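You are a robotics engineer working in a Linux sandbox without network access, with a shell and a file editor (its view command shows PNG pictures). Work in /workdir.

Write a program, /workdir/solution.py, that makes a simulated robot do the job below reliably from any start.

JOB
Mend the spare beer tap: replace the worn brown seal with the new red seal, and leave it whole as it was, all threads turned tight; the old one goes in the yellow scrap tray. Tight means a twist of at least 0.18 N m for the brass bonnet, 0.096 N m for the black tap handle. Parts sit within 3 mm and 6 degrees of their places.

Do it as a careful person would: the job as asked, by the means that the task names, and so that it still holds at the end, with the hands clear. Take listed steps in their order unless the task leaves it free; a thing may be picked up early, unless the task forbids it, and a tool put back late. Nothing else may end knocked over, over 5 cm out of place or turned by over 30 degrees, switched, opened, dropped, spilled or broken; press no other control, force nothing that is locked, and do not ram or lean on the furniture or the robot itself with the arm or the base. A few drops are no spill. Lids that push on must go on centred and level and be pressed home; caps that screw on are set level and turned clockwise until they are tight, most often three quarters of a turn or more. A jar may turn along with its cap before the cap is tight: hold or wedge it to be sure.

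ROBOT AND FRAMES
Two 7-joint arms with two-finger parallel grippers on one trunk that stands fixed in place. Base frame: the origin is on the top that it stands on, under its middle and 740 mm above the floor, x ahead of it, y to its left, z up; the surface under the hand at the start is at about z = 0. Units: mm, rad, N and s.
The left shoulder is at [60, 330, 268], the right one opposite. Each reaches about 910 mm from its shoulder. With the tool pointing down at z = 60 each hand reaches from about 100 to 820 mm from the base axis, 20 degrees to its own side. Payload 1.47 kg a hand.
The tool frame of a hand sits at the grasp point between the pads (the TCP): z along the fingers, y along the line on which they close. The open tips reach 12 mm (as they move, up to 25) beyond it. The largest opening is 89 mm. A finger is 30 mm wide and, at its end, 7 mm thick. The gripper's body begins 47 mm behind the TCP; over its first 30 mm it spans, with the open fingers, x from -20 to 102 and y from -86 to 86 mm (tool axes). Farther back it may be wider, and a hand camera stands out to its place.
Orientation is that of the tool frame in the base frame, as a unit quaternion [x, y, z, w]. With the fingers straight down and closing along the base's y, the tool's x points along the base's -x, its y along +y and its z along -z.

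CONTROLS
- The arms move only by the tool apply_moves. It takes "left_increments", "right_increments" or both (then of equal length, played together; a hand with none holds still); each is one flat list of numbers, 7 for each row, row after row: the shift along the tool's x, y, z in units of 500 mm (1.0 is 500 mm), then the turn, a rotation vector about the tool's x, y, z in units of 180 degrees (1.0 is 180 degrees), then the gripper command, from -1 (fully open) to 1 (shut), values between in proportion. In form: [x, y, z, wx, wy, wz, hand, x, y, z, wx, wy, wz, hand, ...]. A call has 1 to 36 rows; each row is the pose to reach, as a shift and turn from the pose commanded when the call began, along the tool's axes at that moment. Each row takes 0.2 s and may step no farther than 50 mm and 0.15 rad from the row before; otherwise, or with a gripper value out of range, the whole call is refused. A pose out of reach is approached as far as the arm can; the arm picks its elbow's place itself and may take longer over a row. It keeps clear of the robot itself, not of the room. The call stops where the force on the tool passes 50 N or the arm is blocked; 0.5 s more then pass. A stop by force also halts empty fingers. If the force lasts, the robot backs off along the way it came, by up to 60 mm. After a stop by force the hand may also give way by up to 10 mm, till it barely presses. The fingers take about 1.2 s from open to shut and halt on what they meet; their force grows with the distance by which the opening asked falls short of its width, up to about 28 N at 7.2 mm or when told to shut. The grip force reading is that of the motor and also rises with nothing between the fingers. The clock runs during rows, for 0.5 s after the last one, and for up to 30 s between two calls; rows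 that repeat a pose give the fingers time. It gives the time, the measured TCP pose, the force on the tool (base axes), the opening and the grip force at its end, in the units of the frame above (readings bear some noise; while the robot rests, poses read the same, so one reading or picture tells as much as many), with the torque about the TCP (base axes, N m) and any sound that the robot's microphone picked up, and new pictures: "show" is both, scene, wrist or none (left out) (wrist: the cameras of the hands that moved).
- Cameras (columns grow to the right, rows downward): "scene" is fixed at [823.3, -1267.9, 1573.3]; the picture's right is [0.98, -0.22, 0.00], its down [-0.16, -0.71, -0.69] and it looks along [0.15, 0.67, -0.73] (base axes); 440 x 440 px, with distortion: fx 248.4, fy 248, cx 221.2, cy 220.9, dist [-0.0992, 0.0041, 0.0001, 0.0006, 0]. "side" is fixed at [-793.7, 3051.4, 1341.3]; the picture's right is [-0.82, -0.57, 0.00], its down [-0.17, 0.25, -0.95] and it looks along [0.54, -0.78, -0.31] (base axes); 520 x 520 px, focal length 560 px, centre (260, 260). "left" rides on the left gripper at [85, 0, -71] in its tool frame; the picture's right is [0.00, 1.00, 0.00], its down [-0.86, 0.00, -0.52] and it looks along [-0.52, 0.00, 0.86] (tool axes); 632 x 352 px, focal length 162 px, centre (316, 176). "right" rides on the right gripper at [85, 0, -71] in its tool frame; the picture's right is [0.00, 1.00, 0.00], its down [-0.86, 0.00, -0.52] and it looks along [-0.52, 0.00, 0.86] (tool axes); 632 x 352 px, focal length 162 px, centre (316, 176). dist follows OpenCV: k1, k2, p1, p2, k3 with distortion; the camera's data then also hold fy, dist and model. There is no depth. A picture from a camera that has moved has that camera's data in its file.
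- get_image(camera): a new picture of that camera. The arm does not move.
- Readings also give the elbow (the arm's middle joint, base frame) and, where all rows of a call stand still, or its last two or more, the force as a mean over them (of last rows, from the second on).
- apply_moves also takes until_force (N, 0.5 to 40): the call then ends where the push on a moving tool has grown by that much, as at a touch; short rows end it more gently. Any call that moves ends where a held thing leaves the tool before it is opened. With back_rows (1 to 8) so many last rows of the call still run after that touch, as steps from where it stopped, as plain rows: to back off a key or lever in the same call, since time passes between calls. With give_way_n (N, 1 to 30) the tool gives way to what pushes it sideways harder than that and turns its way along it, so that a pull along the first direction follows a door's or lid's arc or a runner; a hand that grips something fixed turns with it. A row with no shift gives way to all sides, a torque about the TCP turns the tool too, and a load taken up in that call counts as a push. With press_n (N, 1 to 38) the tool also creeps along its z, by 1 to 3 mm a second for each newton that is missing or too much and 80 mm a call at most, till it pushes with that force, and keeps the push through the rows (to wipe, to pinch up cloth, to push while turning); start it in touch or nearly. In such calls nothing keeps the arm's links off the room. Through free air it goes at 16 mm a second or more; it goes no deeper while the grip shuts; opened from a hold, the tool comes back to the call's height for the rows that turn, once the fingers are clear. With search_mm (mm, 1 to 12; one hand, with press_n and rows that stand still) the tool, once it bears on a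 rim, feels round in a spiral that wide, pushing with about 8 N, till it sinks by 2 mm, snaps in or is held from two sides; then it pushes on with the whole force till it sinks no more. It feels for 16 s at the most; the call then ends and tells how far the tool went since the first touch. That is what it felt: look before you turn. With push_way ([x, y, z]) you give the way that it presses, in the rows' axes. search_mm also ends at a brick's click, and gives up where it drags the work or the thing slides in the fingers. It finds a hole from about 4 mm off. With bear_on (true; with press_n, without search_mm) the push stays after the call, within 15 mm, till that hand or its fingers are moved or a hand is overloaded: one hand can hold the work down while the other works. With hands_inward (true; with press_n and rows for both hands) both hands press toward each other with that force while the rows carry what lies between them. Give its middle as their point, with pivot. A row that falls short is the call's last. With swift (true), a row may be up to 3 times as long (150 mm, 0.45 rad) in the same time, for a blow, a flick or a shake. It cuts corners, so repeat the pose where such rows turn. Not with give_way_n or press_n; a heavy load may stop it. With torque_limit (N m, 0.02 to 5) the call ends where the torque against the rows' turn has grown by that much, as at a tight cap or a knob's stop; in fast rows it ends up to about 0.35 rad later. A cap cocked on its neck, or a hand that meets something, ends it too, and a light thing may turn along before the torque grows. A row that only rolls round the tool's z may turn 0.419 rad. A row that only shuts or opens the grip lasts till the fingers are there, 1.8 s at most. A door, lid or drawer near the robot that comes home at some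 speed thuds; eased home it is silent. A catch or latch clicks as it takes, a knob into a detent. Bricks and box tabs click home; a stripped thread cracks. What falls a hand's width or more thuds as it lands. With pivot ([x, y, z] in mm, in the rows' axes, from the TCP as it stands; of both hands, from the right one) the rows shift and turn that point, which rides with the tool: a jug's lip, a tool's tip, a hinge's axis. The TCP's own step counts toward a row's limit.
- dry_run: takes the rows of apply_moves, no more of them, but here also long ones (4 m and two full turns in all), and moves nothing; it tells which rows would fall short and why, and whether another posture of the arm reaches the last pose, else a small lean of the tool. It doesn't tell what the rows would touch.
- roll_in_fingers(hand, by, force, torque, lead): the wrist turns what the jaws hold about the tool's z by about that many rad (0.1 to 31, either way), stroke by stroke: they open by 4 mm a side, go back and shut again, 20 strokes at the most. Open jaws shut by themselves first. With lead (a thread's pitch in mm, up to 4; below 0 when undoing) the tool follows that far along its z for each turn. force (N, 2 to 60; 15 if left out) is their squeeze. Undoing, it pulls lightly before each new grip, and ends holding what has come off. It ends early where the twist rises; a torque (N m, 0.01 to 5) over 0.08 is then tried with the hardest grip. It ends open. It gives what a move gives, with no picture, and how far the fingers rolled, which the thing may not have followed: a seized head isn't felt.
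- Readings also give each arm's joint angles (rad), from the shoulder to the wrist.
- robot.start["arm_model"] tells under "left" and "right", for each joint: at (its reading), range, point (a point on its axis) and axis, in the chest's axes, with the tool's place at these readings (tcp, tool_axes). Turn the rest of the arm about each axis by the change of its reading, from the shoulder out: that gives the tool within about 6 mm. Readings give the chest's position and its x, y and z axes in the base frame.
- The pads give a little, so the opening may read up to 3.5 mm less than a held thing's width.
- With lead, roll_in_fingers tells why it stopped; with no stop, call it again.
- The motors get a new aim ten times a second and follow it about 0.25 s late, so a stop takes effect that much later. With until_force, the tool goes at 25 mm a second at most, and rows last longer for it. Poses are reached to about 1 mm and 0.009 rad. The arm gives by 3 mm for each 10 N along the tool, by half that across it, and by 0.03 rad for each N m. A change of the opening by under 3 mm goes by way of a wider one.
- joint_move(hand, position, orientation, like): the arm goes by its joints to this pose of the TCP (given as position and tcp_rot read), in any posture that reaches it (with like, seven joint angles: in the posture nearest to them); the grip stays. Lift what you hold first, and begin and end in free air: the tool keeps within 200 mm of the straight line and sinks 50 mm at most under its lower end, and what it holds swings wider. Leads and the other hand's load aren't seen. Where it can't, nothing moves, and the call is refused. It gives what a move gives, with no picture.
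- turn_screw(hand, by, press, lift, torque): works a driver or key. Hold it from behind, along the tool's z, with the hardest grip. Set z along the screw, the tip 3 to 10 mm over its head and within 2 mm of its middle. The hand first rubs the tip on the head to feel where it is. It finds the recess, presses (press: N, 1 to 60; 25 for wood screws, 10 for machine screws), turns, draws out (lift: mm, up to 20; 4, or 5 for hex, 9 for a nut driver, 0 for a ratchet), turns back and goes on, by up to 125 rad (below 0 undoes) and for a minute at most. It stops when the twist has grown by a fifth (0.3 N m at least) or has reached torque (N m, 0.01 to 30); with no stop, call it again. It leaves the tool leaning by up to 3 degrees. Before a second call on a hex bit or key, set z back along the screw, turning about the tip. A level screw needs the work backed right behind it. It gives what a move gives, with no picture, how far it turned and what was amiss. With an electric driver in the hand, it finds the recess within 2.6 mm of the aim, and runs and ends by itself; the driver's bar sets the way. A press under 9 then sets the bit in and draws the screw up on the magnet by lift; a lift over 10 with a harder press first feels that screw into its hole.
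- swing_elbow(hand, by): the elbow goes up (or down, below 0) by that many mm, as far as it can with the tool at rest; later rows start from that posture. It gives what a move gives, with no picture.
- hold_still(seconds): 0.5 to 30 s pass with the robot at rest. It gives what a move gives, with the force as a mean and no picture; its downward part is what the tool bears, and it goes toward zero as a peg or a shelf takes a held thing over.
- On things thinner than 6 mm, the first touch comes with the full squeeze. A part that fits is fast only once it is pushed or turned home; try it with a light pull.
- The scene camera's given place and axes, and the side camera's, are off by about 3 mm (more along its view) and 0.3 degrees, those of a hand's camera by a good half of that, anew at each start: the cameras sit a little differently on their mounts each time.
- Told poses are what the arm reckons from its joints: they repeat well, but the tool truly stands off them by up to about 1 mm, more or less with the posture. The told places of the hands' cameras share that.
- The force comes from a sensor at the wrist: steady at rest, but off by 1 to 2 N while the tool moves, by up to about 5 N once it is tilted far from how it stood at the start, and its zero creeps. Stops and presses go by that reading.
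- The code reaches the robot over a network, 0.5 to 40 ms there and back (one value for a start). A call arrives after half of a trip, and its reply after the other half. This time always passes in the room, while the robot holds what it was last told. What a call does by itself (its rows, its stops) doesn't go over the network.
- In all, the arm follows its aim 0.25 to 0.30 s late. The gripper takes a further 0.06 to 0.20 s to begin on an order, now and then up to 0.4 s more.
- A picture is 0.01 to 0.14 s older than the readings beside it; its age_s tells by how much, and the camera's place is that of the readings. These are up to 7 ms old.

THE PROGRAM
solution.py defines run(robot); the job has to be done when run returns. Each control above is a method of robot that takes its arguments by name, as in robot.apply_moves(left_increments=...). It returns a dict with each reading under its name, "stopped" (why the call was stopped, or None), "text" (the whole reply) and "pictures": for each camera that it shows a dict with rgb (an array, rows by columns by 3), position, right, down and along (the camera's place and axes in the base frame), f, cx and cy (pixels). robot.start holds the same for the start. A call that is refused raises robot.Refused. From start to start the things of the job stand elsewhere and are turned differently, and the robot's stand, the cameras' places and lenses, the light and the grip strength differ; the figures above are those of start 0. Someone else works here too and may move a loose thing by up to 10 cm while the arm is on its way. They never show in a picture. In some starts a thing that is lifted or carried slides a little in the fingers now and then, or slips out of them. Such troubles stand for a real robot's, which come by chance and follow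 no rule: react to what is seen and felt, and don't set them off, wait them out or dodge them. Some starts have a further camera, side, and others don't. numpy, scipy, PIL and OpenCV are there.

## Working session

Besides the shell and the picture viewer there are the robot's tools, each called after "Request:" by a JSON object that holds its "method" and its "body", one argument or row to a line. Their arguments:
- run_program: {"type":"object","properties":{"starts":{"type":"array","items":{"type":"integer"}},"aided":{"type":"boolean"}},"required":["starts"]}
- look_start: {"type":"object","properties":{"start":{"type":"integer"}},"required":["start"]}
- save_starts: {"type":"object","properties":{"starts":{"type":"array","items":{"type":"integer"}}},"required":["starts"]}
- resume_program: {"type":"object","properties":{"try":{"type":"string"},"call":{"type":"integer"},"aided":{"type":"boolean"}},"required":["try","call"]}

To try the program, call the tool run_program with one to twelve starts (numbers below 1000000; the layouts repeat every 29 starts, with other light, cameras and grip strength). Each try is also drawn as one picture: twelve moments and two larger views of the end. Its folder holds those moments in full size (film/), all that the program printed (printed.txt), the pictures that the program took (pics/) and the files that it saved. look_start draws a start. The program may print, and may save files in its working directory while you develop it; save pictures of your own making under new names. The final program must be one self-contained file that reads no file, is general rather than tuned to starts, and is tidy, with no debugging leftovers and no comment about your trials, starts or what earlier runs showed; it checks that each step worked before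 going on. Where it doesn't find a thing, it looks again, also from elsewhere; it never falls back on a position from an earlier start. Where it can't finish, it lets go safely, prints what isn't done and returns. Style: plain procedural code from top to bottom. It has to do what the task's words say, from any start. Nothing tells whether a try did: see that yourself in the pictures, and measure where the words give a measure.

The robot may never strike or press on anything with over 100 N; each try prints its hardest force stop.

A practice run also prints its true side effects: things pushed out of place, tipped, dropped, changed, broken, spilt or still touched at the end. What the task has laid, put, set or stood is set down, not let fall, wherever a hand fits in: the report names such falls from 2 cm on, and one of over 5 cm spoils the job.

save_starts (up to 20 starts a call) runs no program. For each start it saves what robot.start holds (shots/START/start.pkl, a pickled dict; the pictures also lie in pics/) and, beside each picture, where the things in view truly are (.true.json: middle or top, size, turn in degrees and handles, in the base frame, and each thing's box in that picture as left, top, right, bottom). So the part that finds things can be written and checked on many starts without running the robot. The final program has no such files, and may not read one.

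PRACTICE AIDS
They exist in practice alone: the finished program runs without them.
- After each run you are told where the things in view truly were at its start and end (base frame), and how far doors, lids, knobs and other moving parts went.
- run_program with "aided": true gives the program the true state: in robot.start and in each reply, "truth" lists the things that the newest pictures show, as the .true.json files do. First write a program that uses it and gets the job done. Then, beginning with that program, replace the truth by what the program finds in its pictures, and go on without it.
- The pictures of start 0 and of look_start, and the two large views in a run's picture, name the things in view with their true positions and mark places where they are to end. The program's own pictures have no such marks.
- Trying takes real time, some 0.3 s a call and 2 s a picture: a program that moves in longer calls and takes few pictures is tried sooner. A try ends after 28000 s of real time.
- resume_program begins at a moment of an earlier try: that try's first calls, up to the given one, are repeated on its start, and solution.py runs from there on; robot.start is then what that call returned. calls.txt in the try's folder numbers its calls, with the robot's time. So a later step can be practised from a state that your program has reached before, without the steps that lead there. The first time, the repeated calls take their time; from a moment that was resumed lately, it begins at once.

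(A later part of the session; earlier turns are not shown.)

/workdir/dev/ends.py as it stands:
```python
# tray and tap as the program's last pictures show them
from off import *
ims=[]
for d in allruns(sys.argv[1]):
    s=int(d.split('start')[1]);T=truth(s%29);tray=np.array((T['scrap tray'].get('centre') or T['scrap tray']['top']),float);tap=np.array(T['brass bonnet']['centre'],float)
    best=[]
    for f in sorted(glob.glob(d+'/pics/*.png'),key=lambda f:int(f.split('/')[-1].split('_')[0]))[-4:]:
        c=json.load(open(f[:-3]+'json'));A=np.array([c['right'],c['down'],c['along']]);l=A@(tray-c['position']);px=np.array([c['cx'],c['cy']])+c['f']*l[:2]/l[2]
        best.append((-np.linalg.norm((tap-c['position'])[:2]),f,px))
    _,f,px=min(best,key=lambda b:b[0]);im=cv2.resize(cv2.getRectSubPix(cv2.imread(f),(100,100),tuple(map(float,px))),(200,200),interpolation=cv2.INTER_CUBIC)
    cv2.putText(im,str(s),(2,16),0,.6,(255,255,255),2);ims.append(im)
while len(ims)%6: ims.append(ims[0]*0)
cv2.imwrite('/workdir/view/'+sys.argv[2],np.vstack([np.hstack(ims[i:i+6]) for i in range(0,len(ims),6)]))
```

Request:
{"method": "run_program", "body": {
  "starts": [256,257,258,259,260,261,4321,73310,158902,436715,620884,951473]
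}}

```text
start 256: the program ran to its end; ended at 915 s after 526 calls; force stops 0; side effects: none; picture: runs/056_start256/film.png
truly, at the start (base frame, mm): new red seal middle [446.0, 2.0, 4.0], turned -149.0 degrees; brass bonnet middle [330.0, -110.0, 114.0], turned -90.0 degrees; black tap handle middle [330.0, -110.0, 186.0], turned -90.0 degrees; scrap tray top [167.0, -42.0, 4.0], turned -71.0 degrees
truly, at the end (base frame, mm): brass bonnet middle [330.0, -110.0, 114.0], turned -159.0 degrees; black tap handle middle [330.0, -110.0, 186.0], turned -32.0 degrees; worn brown seal middle [169.0, -43.0, 8.0], turned -76.0 degrees; scrap tray top [167.0, -42.0, 4.0], turned -71.0 degrees; clear globe middle [230.0, -710.0, 46.0], turned -90.0 degrees; silver top ring middle [40.0, -710.0, 6.0], turned -90.0 degrees; red vendor lid middle [230.0, -885.0, 16.0], turned -90.0 degrees; pulp egg flat middle [320.0, 730.0, 9.0], turned -90.0 degrees; peanut vendor leaflet middle [459.0, -800.0, 133.0], turned -90.0 degrees; black gasket middle [40.0, -885.0, 4.0], turned -90.0 degrees
Trying again: the bonnet slipped out of the fingers.
Trying again: the washer slipped out of the fingers.
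Trying again: the bonnet slipped out of the fingers.
The bonnet is tight: it bore 0.37 N m.
The handle is tight: it bore 0.35 N m.
The tap is mended.

start 257: the program ran to its end; ended at 863 s after 483 calls; force stops 0; side effects: none; picture: runs/056_start257/film.png
truly, at the start (base frame, mm): new red seal middle [326.0, 2.0, 4.0], turned -50.0 degrees; brass bonnet middle [280.0, 90.0, 114.0], turned -90.0 degrees; black tap handle middle [280.0, 90.0, 186.0], turned -90.0 degrees; scrap tray top [250.0, 269.0, 4.0], turned -96.0 degrees; beer tap leaflet middle [485.0, -71.0, 133.0], turned -90.0 degrees
truly, at the end (base frame, mm): new red seal middle [280.0, 90.0, 112.0], turned 66.0 degrees; white lever washer middle [280.0, 90.0, 120.0], turned -91.0 degrees; brass bonnet middle [280.0, 90.0, 114.0], turned 42.0 degrees; black tap handle middle [280.0, 90.0, 186.0], turned -15.0 degrees; scrap tray top [251.0, 269.0, 4.0], turned -96.0 degrees; blue salt shaker middle [180.0, 805.0, 32.0], turned -90.0 degrees; red vendor lid middle [180.0, -685.0, 16.0], turned -90.0 degrees; egg stand foot middle [300.0, 670.0, 65.0], turned -90.0 degrees; peanut vendor leaflet middle [409.0, -600.0, 133.0], turned -90.0 degrees; clear globe middle [180.0, -510.0, 46.0], turned -90.0 degrees; boiled egg middle [338.0, 896.0, 35.0], turned -90.0 degrees; black gasket middle [-10.0, -685.0, 4.0], turned -90.0 degrees; short brass stem middle [180.0, 535.0, 17.0], turned -90.0 degrees; pulp egg flat middle [270.0, 930.0, 9.0], turned -90.0 degrees
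Trying again: the fingers did not shut on the new seal alone.
Trying again: the new seal needs a better grip for the tap.
The bonnet is tight: it bore 0.37 N m.
The handle is tight: it bore 0.21 N m.
The tap is mended.

start 258: the program ran to its end; ended at 906 s after 541 calls; force stops 0; side effects: none; picture: runs/056_start258/film.png
truly, at the start (base frame, mm): new red seal middle [121.0, 86.0, 4.0], turned -145.0 degrees; brass bonnet middle [280.0, -110.0, 114.0], turned -90.0 degrees; black tap handle middle [280.0, -110.0, 186.0], turned -90.0 degrees; scrap tray top [269.0, 61.0, 4.0], turned 130.0 degrees; beer tap leaflet middle [471.0, -311.0, 133.0], turned -103.0 degrees
truly, at the end (base frame, mm): white lever washer middle [280.0, -110.0, 120.0], turned 156.0 degrees; brass bonnet middle [280.0, -110.0, 114.0], turned -50.0 degrees; black tap handle middle [280.0, -110.0, 186.0], turned -36.0 degrees; worn brown seal middle [270.0, 60.0, 8.0], turned -43.0 degrees; scrap tray top [269.0, 61.0, 4.0], turned 130.0 degrees; clear globe middle [180.0, -710.0, 46.0], turned -90.0 degrees; peanut vendor leaflet middle [409.0, -800.0, 133.0], turned -90.0 degrees; boiled egg middle [338.0, 696.0, 35.0], turned -90.0 degrees; pulp egg flat middle [270.0, 730.0, 9.0], turned -90.0 degrees; red vendor lid middle [180.0, -885.0, 16.0], turned -90.0 degrees; silver top ring middle [-10.0, -710.0, 6.0], turned -90.0 degrees
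Trying again: the washer slipped out of the fingers.
Trying again: the washer needs a better grip for the tap.
The bonnet is tight: it bore 0.44 N m.
The handle is tight: it bore 0.32 N m.
The tap is mended.

start 259: the program ran to its end; ended at 741 s after 409 calls; force stops 0; side effects: none; picture: runs/056_start259/film.png
truly, at the start (base frame, mm): new red seal middle [268.0, 199.0, 4.0], turned -101.0 degrees; brass bonnet middle [330.0, -10.0, 114.0], turned -90.0 degrees; black tap handle middle [330.0, -10.0, 186.0], turned -90.0 degrees; scrap tray top [266.0, 70.0, 4.0], turned -77.0 degrees
truly, at the end (base frame, mm): brass bonnet middle [330.0, -10.0, 114.0], turned -46.0 degrees; black tap handle middle [330.0, -10.0, 186.0], turned -34.0 degrees; scrap tray top [266.0, 70.0, 4.0], turned -77.0 degrees; clear globe middle [230.0, -610.0, 46.0], turned -90.0 degrees; red vendor lid middle [230.0, -785.0, 16.0], turned -90.0 degrees; black gasket middle [40.0, -785.0, 4.0], turned -90.0 degrees; boiled egg middle [388.0, 796.0, 35.0], turned -90.0 degrees; pulp egg flat middle [320.0, 830.0, 9.0], turned -90.0 degrees; peanut vendor leaflet middle [459.0, -700.0, 133.0], turned -90.0 degrees; silver top ring middle [40.0, -610.0, 6.0], turned -90.0 degrees
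Trying again: the washer is not to be seen where it was.
The bonnet is tight: it bore 0.40 N m.
The handle is tight: it bore 0.35 N m.
The tap is mended.

start 260: the program ran to its end; ended at 769 s after 422 calls; force stops 0; side effects: none; picture: runs/056_start260/film.png
truly, at the start (base frame, mm): new red seal middle [233.0, 117.0, 4.0], turned 135.0 degrees; brass bonnet middle [330.0, -110.0, 114.0], turned -90.0 degrees; black tap handle middle [330.0, -110.0, 186.0], turned -90.0 degrees; scrap tray top [339.0, 37.0, 4.0], turned 156.0 degrees
truly, at the end (base frame, mm): new red seal middle [330.0, -110.0, 112.0], turned 72.0 degrees; brass bonnet middle [330.0, -110.0, 114.0], turned -85.0 degrees; black tap handle middle [330.0, -110.0, 186.0], turned -26.0 degrees; worn brown seal middle [342.0, 38.0, 8.0], turned -30.0 degrees; scrap tray top [339.0, 37.0, 4.0], turned 156.0 degrees; clear globe middle [230.0, -710.0, 46.0], turned -90.0 degrees; silver top ring middle [40.0, -710.0, 6.0], turned -90.0 degrees; red vendor lid middle [230.0, -885.0, 16.0], turned -90.0 degrees; pulp egg flat middle [320.0, 730.0, 9.0], turned -90.0 degrees; boiled egg middle [388.0, 696.0, 35.0], turned -90.0 degrees; peanut vendor leaflet middle [459.0, -800.0, 133.0], turned -90.0 degrees; black gasket middle [40.0, -885.0, 4.0], turned -90.0 degrees
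Trying again: the bonnet slipped out of the fingers.
The bonnet is tight: it bore 0.38 N m.
The handle is tight: it bore 0.32 N m.
The tap is mended.

start 261: the program ran to its end; ended at 726 s after 410 calls; force stops 0; side effects: none; picture: runs/056_start261/film.png
truly, at the start (base frame, mm): new red seal middle [410.0, 71.0, 4.0], turned 17.0 degrees; brass bonnet middle [330.0, -110.0, 114.0], turned -90.0 degrees; black tap handle middle [330.0, -110.0, 186.0], turned -90.0 degrees; scrap tray top [186.0, -85.0, 4.0], turned -86.0 degrees; brass salt holder middle [230.0, 195.0, 18.0], turned -90.0 degrees; yellow scrap tray middle [186.0, -85.0, 13.0], turned -86.0 degrees; long black stem middle [230.0, 270.0, 23.0], turned -90.0 degrees
truly, at the end (base frame, mm): brass bonnet middle [330.0, -110.0, 114.0], turned -50.0 degrees; black tap handle middle [330.0, -110.0, 186.0], turned -31.0 degrees; worn brown seal middle [189.0, -87.0, 8.0], turned 91.0 degrees; scrap tray top [186.0, -85.0, 4.0], turned -86.0 degrees; clear globe middle [230.0, -710.0, 46.0], turned -90.0 degrees; blue salt shaker middle [230.0, 605.0, 32.0], turned -90.0 degrees; silver top ring middle [40.0, -710.0, 6.0], turned -90.0 degrees; red vendor lid middle [230.0, -885.0, 16.0], turned -90.0 degrees; pulp egg flat middle [320.0, 730.0, 9.0], turned -90.0 degrees; boiled egg middle [388.0, 696.0, 35.0], turned -90.0 degrees; peanut vendor leaflet middle [459.0, -800.0, 133.0], turned -90.0 degrees; black gasket middle [40.0, -885.0, 4.0], turned -90.0 degrees
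The bonnet is tight: it bore 0.41 N m.
The handle is tight: it bore 0.29 N m.
The tap is mended.

start 4321: the program ran to its end; ended at 738 s after 422 calls; force stops 0; side effects: none; picture: runs/056_start4321/film.png
truly, at the start (base frame, mm): new red seal middle [410.0, 71.0, 4.0], turned 17.0 degrees; brass bonnet middle [330.0, -110.0, 114.0], turned -90.0 degrees; black tap handle middle [330.0, -110.0, 186.0], turned -90.0 degrees; scrap tray top [186.0, -85.0, 4.0], turned -86.0 degrees; brass salt holder middle [230.0, 195.0, 18.0], turned -90.0 degrees; egg carrier middle [380.0, 260.0, 9.0], turned -90.0 degrees
truly, at the end (base frame, mm): brass bonnet middle [330.0, -110.0, 114.0], turned -49.0 degrees; black tap handle middle [330.0, -110.0, 186.0], turned -31.0 degrees; worn brown seal middle [187.0, -87.0, 8.0], turned 90.0 degrees; scrap tray top [186.0, -85.0, 4.0], turned -86.0 degrees; clear globe middle [230.0, -710.0, 46.0], turned -90.0 degrees; blue salt shaker middle [230.0, 605.0, 32.0], turned -90.0 degrees; silver top ring middle [40.0, -710.0, 6.0], turned -90.0 degrees; red vendor lid middle [230.0, -885.0, 16.0], turned -90.0 degrees; pulp egg flat middle [320.0, 730.0, 9.0], turned -90.0 degrees; peanut vendor leaflet middle [459.0, -800.0, 133.0], turned -90.0 degrees; black gasket middle [40.0, -885.0, 4.0], turned -90.0 degrees
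Trying again: the new seal is not to be seen where it was.
The bonnet is tight: it bore 0.37 N m.
The handle is tight: it bore 0.29 N m.
The tap is mended.

start 73310: the program ran to its end; ended at 702 s after 394 calls; force stops 0; side effects: none; picture: runs/056_start73310/film.png
truly, at the start (base frame, mm): new red seal middle [268.0, 199.0, 4.0], turned -101.0 degrees; brass bonnet middle [330.0, -10.0, 114.0], turned -90.0 degrees; black tap handle middle [330.0, -10.0, 186.0], turned -90.0 degrees; scrap tray top [266.0, 70.0, 4.0], turned -77.0 degrees; beer tap leaflet middle [606.0, -221.0, 133.0], turned -89.0 degrees; peg board middle [260.0, -185.0, 10.0], turned -90.0 degrees
truly, at the end (base frame, mm): brass bonnet middle [330.0, -10.0, 114.0], turned -44.0 degrees; black tap handle middle [330.0, -10.0, 186.0], turned -31.0 degrees; worn brown seal middle [266.0, 72.0, 8.0], turned -46.0 degrees; scrap tray top [266.0, 70.0, 4.0], turned -77.0 degrees; blue salt shaker middle [230.0, 705.0, 32.0], turned -90.0 degrees; clear globe middle [230.0, -610.0, 46.0], turned -90.0 degrees; red vendor lid middle [230.0, -785.0, 16.0], turned -90.0 degrees; black gasket middle [40.0, -785.0, 4.0], turned -90.0 degrees; boiled egg middle [388.0, 796.0, 35.0], turned -90.0 degrees; peanut vendor leaflet middle [459.0, -700.0, 133.0], turned -90.0 degrees; pulp egg flat middle [320.0, 830.0, 9.0], turned -90.0 degrees; silver top ring middle [40.0, -610.0, 6.0], turned -90.0 degrees
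Trying again: the new seal does not lie as it was last seen.
The bonnet is tight: it bore 0.41 N m.
The handle is tight: it bore 0.39 N m.
The tap is mended.

start 158902: the program ran to its end; ended at 729 s after 409 calls; force stops 0; side effects: none; picture: runs/056_start158902/film.png
truly, at the start (base frame, mm): new red seal middle [355.0, 165.0, 4.0], turned -168.0 degrees; brass bonnet middle [330.0, 40.0, 114.0], turned -90.0 degrees; black tap handle middle [330.0, 40.0, 186.0], turned -90.0 degrees; scrap tray top [490.0, 163.0, 4.0], turned -124.0 degrees
truly, at the end (base frame, mm): brass bonnet middle [330.0, 40.0, 114.0], turned -42.0 degrees; black tap handle middle [330.0, 40.0, 186.0], turned -26.0 degrees; worn brown seal middle [490.0, 161.0, 8.0], turned -121.0 degrees; scrap tray top [491.0, 163.0, 4.0], turned -124.0 degrees; red vendor lid middle [230.0, -735.0, 16.0], turned -90.0 degrees; clear globe middle [230.0, -560.0, 46.0], turned -90.0 degrees; black gasket middle [40.0, -735.0, 4.0], turned -90.0 degrees; peanut vendor leaflet middle [459.0, -650.0, 133.0], turned -90.0 degrees; pulp egg flat middle [320.0, 880.0, 9.0], turned -90.0 degrees
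The bonnet is tight: it bore 0.38 N m.
The handle is tight: it bore 0.20 N m.
The tap is mended.

start 436715: the program ran to its end; ended at 752 s after 428 calls; force stops 0; side effects: none; picture: runs/056_start436715/film.png
truly, at the start (base frame, mm): new red seal middle [278.0, 55.0, 4.0], turned -3.0 degrees; brass bonnet middle [280.0, -10.0, 114.0], turned -90.0 degrees; black tap handle middle [280.0, -10.0, 186.0], turned -90.0 degrees; scrap tray top [166.0, 11.0, 4.0], turned -169.0 degrees; beer tap leaflet middle [507.0, -175.0, 133.0], turned -84.0 degrees
truly, at the end (base frame, mm): new red seal middle [280.0, -10.0, 112.0], turned -173.0 degrees; brass bonnet middle [280.0, -10.0, 114.0], turned -42.0 degrees; black tap handle middle [280.0, -10.0, 186.0], turned -30.0 degrees; worn brown seal middle [166.0, 12.0, 8.0], turned 30.0 degrees; scrap tray top [166.0, 11.0, 4.0], turned -169.0 degrees; blue salt shaker middle [180.0, 705.0, 32.0], turned -90.0 degrees; clear globe middle [180.0, -610.0, 46.0], turned -90.0 degrees; red vendor lid middle [180.0, -785.0, 16.0], turned -90.0 degrees; peanut vendor leaflet middle [409.0, -700.0, 133.0], turned -90.0 degrees; boiled egg middle [338.0, 796.0, 35.0], turned -90.0 degrees; pulp egg flat middle [270.0, 830.0, 9.0], turned -90.0 degrees; black gasket middle [-10.0, -785.0, 4.0], turned -90.0 degrees; silver top ring middle [-10.0, -610.0, 6.0], turned -90.0 degrees
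Trying again: the new seal does not lie as it was last seen.
Trying again: the new seal needs a better grip for the tap.
The bonnet is tight: it bore 0.38 N m.
The handle is tight: it bore 0.24 N m.
The tap is mended.

start 620884: the program ran to its end; ended at 691 s after 381 calls; force stops 0; side effects: none; picture: runs/056_start620884/film.png
truly, at the start (base frame, mm): new red seal middle [318.0, 114.0, 4.0], turned 108.0 degrees; brass bonnet middle [330.0, 40.0, 114.0], turned -90.0 degrees; black tap handle middle [330.0, 40.0, 186.0], turned -90.0 degrees; scrap tray top [472.0, 205.0, 4.0], turned -89.0 degrees; beer tap leaflet middle [569.0, -145.0, 133.0], turned -87.0 degrees
truly, at the end (base frame, mm): brass bonnet middle [330.0, 40.0, 114.0], turned -43.0 degrees; black tap handle middle [330.0, 40.0, 186.0], turned -30.0 degrees; worn brown seal middle [472.0, 202.0, 8.0], turned -90.0 degrees; scrap tray top [472.0, 205.0, 4.0], turned -89.0 degrees; blue salt shaker middle [230.0, 755.0, 32.0], turned -90.0 degrees; red vendor lid middle [230.0, -735.0, 16.0], turned -90.0 degrees; clear globe middle [230.0, -560.0, 46.0], turned -90.0 degrees; black gasket middle [40.0, -735.0, 4.0], turned -90.0 degrees; boiled egg middle [388.0, 846.0, 35.0], turned -90.0 degrees; peanut vendor leaflet middle [459.0, -650.0, 133.0], turned -90.0 degrees; pulp egg flat middle [320.0, 880.0, 9.0], turned -90.0 degrees
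The bonnet is tight: it bore 0.37 N m.
The handle is tight: it bore 0.22 N m.
The tap is mended.

start 951473: the program ran to its end; ended at 699 s after 384 calls; force stops 0; side effects: none; picture: runs/056_start951473/film.png
truly, at the start (base frame, mm): new red seal middle [214.0, -336.0, 4.0], turned -26.0 degrees; brass bonnet middle [330.0, -410.0, 114.0], turned -90.0 degrees; black tap handle middle [330.0, -410.0, 186.0], turned -90.0 degrees; scrap tray top [408.0, -230.0, 4.0], turned -175.0 degrees; long black stem middle [230.0, -30.0, 23.0], turned -90.0 degrees; short brass stem middle [230.0, 35.0, 17.0], turned -90.0 degrees; egg carrier middle [380.0, -40.0, 9.0], turned -90.0 degrees; brass salt holder middle [230.0, -105.0, 18.0], turned -90.0 degrees; beer tap leaflet middle [569.0, -650.0, 133.0], turned -96.0 degrees; egg stand foot middle [350.0, 170.0, 65.0], turned -90.0 degrees; yellow scrap tray middle [408.0, -230.0, 13.0], turned -175.0 degrees
truly, at the end (base frame, mm): new red seal middle [330.0, -410.0, 112.0], turned -12.0 degrees; brass bonnet middle [330.0, -410.0, 114.0], turned -44.0 degrees; black tap handle middle [330.0, -410.0, 186.0], turned -27.0 degrees; scrap tray top [408.0, -230.0, 4.0], turned -175.0 degrees; peg board middle [260.0, -585.0, 10.0], turned -90.0 degrees; clear globe middle [230.0, -1010.0, 46.0], turned -90.0 degrees
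Trying again: the new seal needs a better grip for the tap.
The bonnet is tight: it bore 0.46 N m.
The handle is tight: it bore 0.22 N m.
The tap is mended.
```

```bash
cd /workdir/dev; python3 ends.py '05[456]_*' e056.png; cd ..; cmp solution.py runs/056_start256/solution.py && echo same; grep -l 'tap is mended' runs/05[456]_*/printed.txt | wc -l; grep -c slipped runs/05[456]_*/printed.txt | grep -v ':0'; grep -h 'Trying' runs/05[456]_*/printed.txt | sort | uniq -c | sort -rn; for p in bonnet handle; do grep -h "The $p is tight" runs/05[456]_*/printed.txt | awk '{print $7}' | sort -n | sed -n '1p;$p' | xargs; done; grep -nE 'truth|pickle|[^_]open\(|imwrite|imread' solution.py
```

```text
same
36
runs/054_start234/printed.txt:3
runs/054_start239/printed.txt:1
runs/056_start256/printed.txt:3
runs/056_start258/printed.txt:1
runs/056_start260/printed.txt:1
      8 Trying again: the new seal needs a better grip for the tap.
      5 Trying again: the washer slipped out of the fingers.
      4 Trying again: the bonnet slipped out of the fingers.
      2 Trying again: the washer needs a better grip for the tap.
      2 Trying again: the washer is not to be seen where it was.
      2 Trying again: the new seal is not to be seen where it was.
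      2 Trying again: the new seal does not lie as it was last seen.
      1 Trying again: the right hand could not reach.
      1 Trying again: the fingers did not shut on the new seal alone.
0.37 0.46
0.20 0.45
```

View /workdir/view/e056.png

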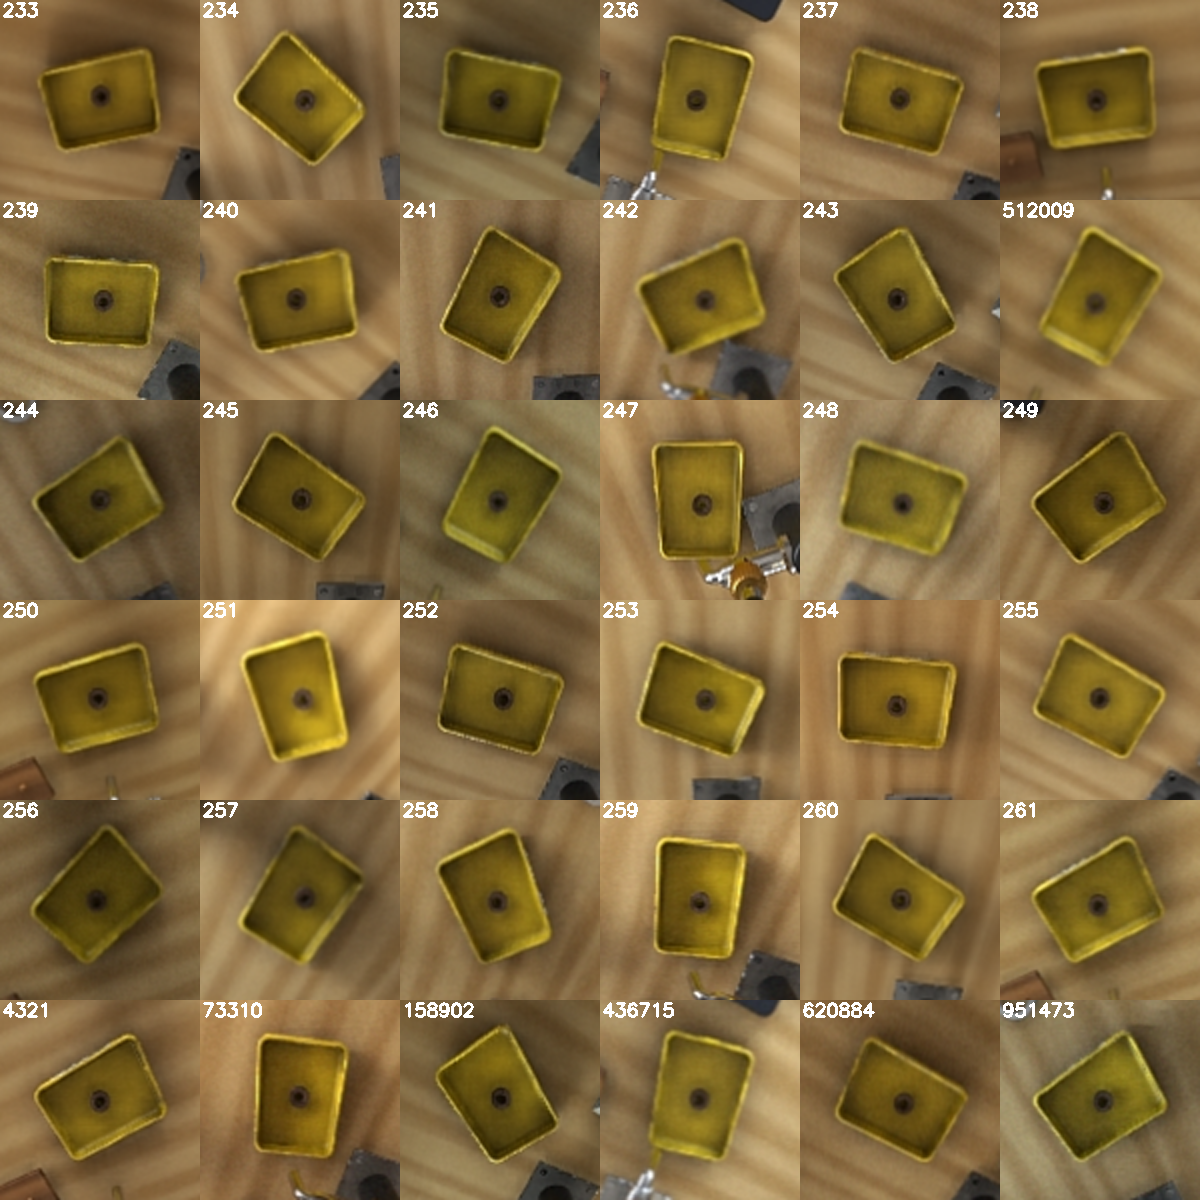

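View /workdir/runs/056_start256/film.png

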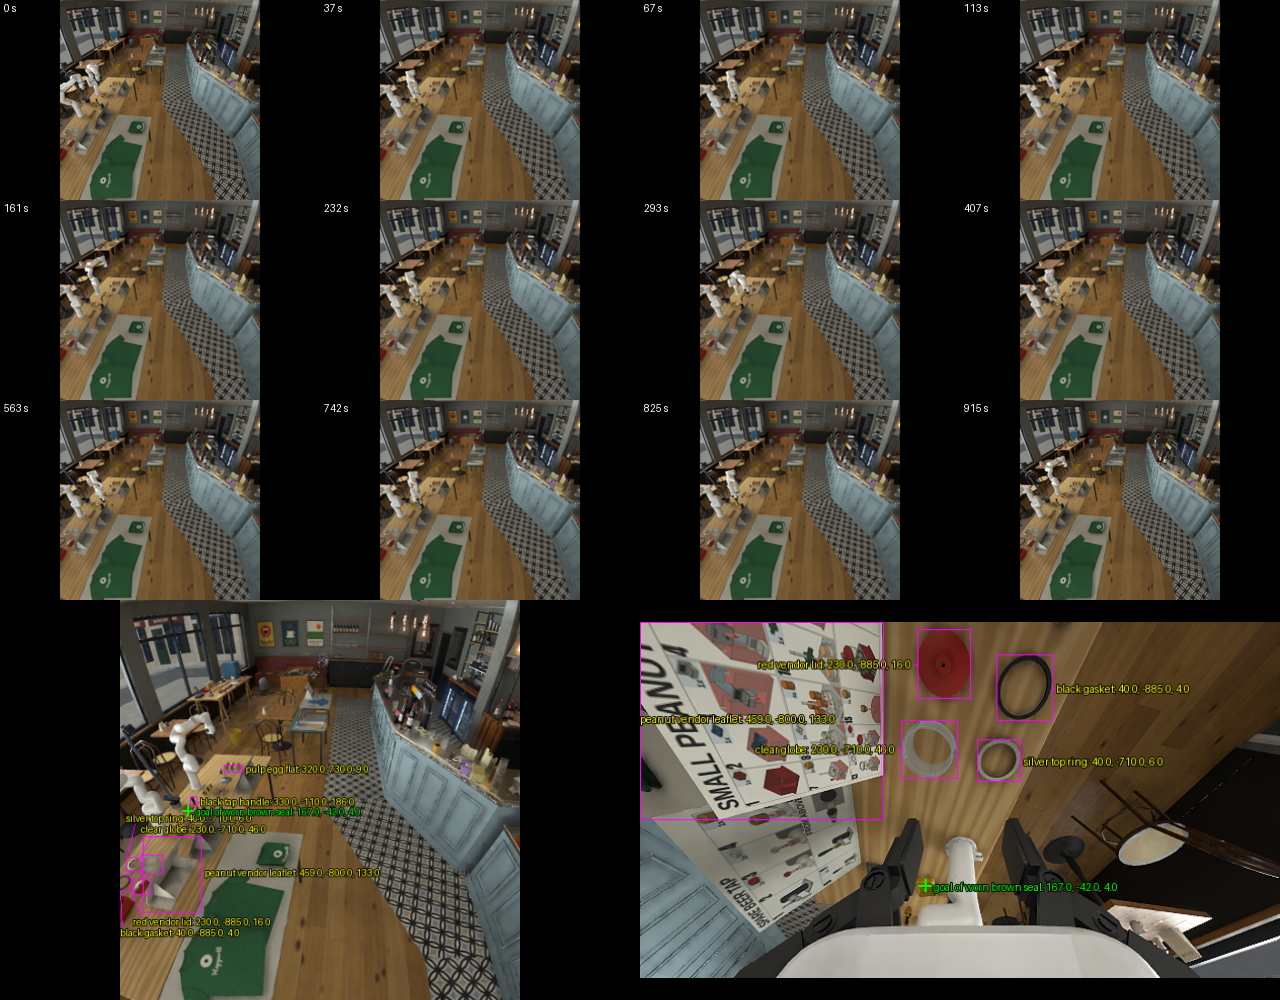

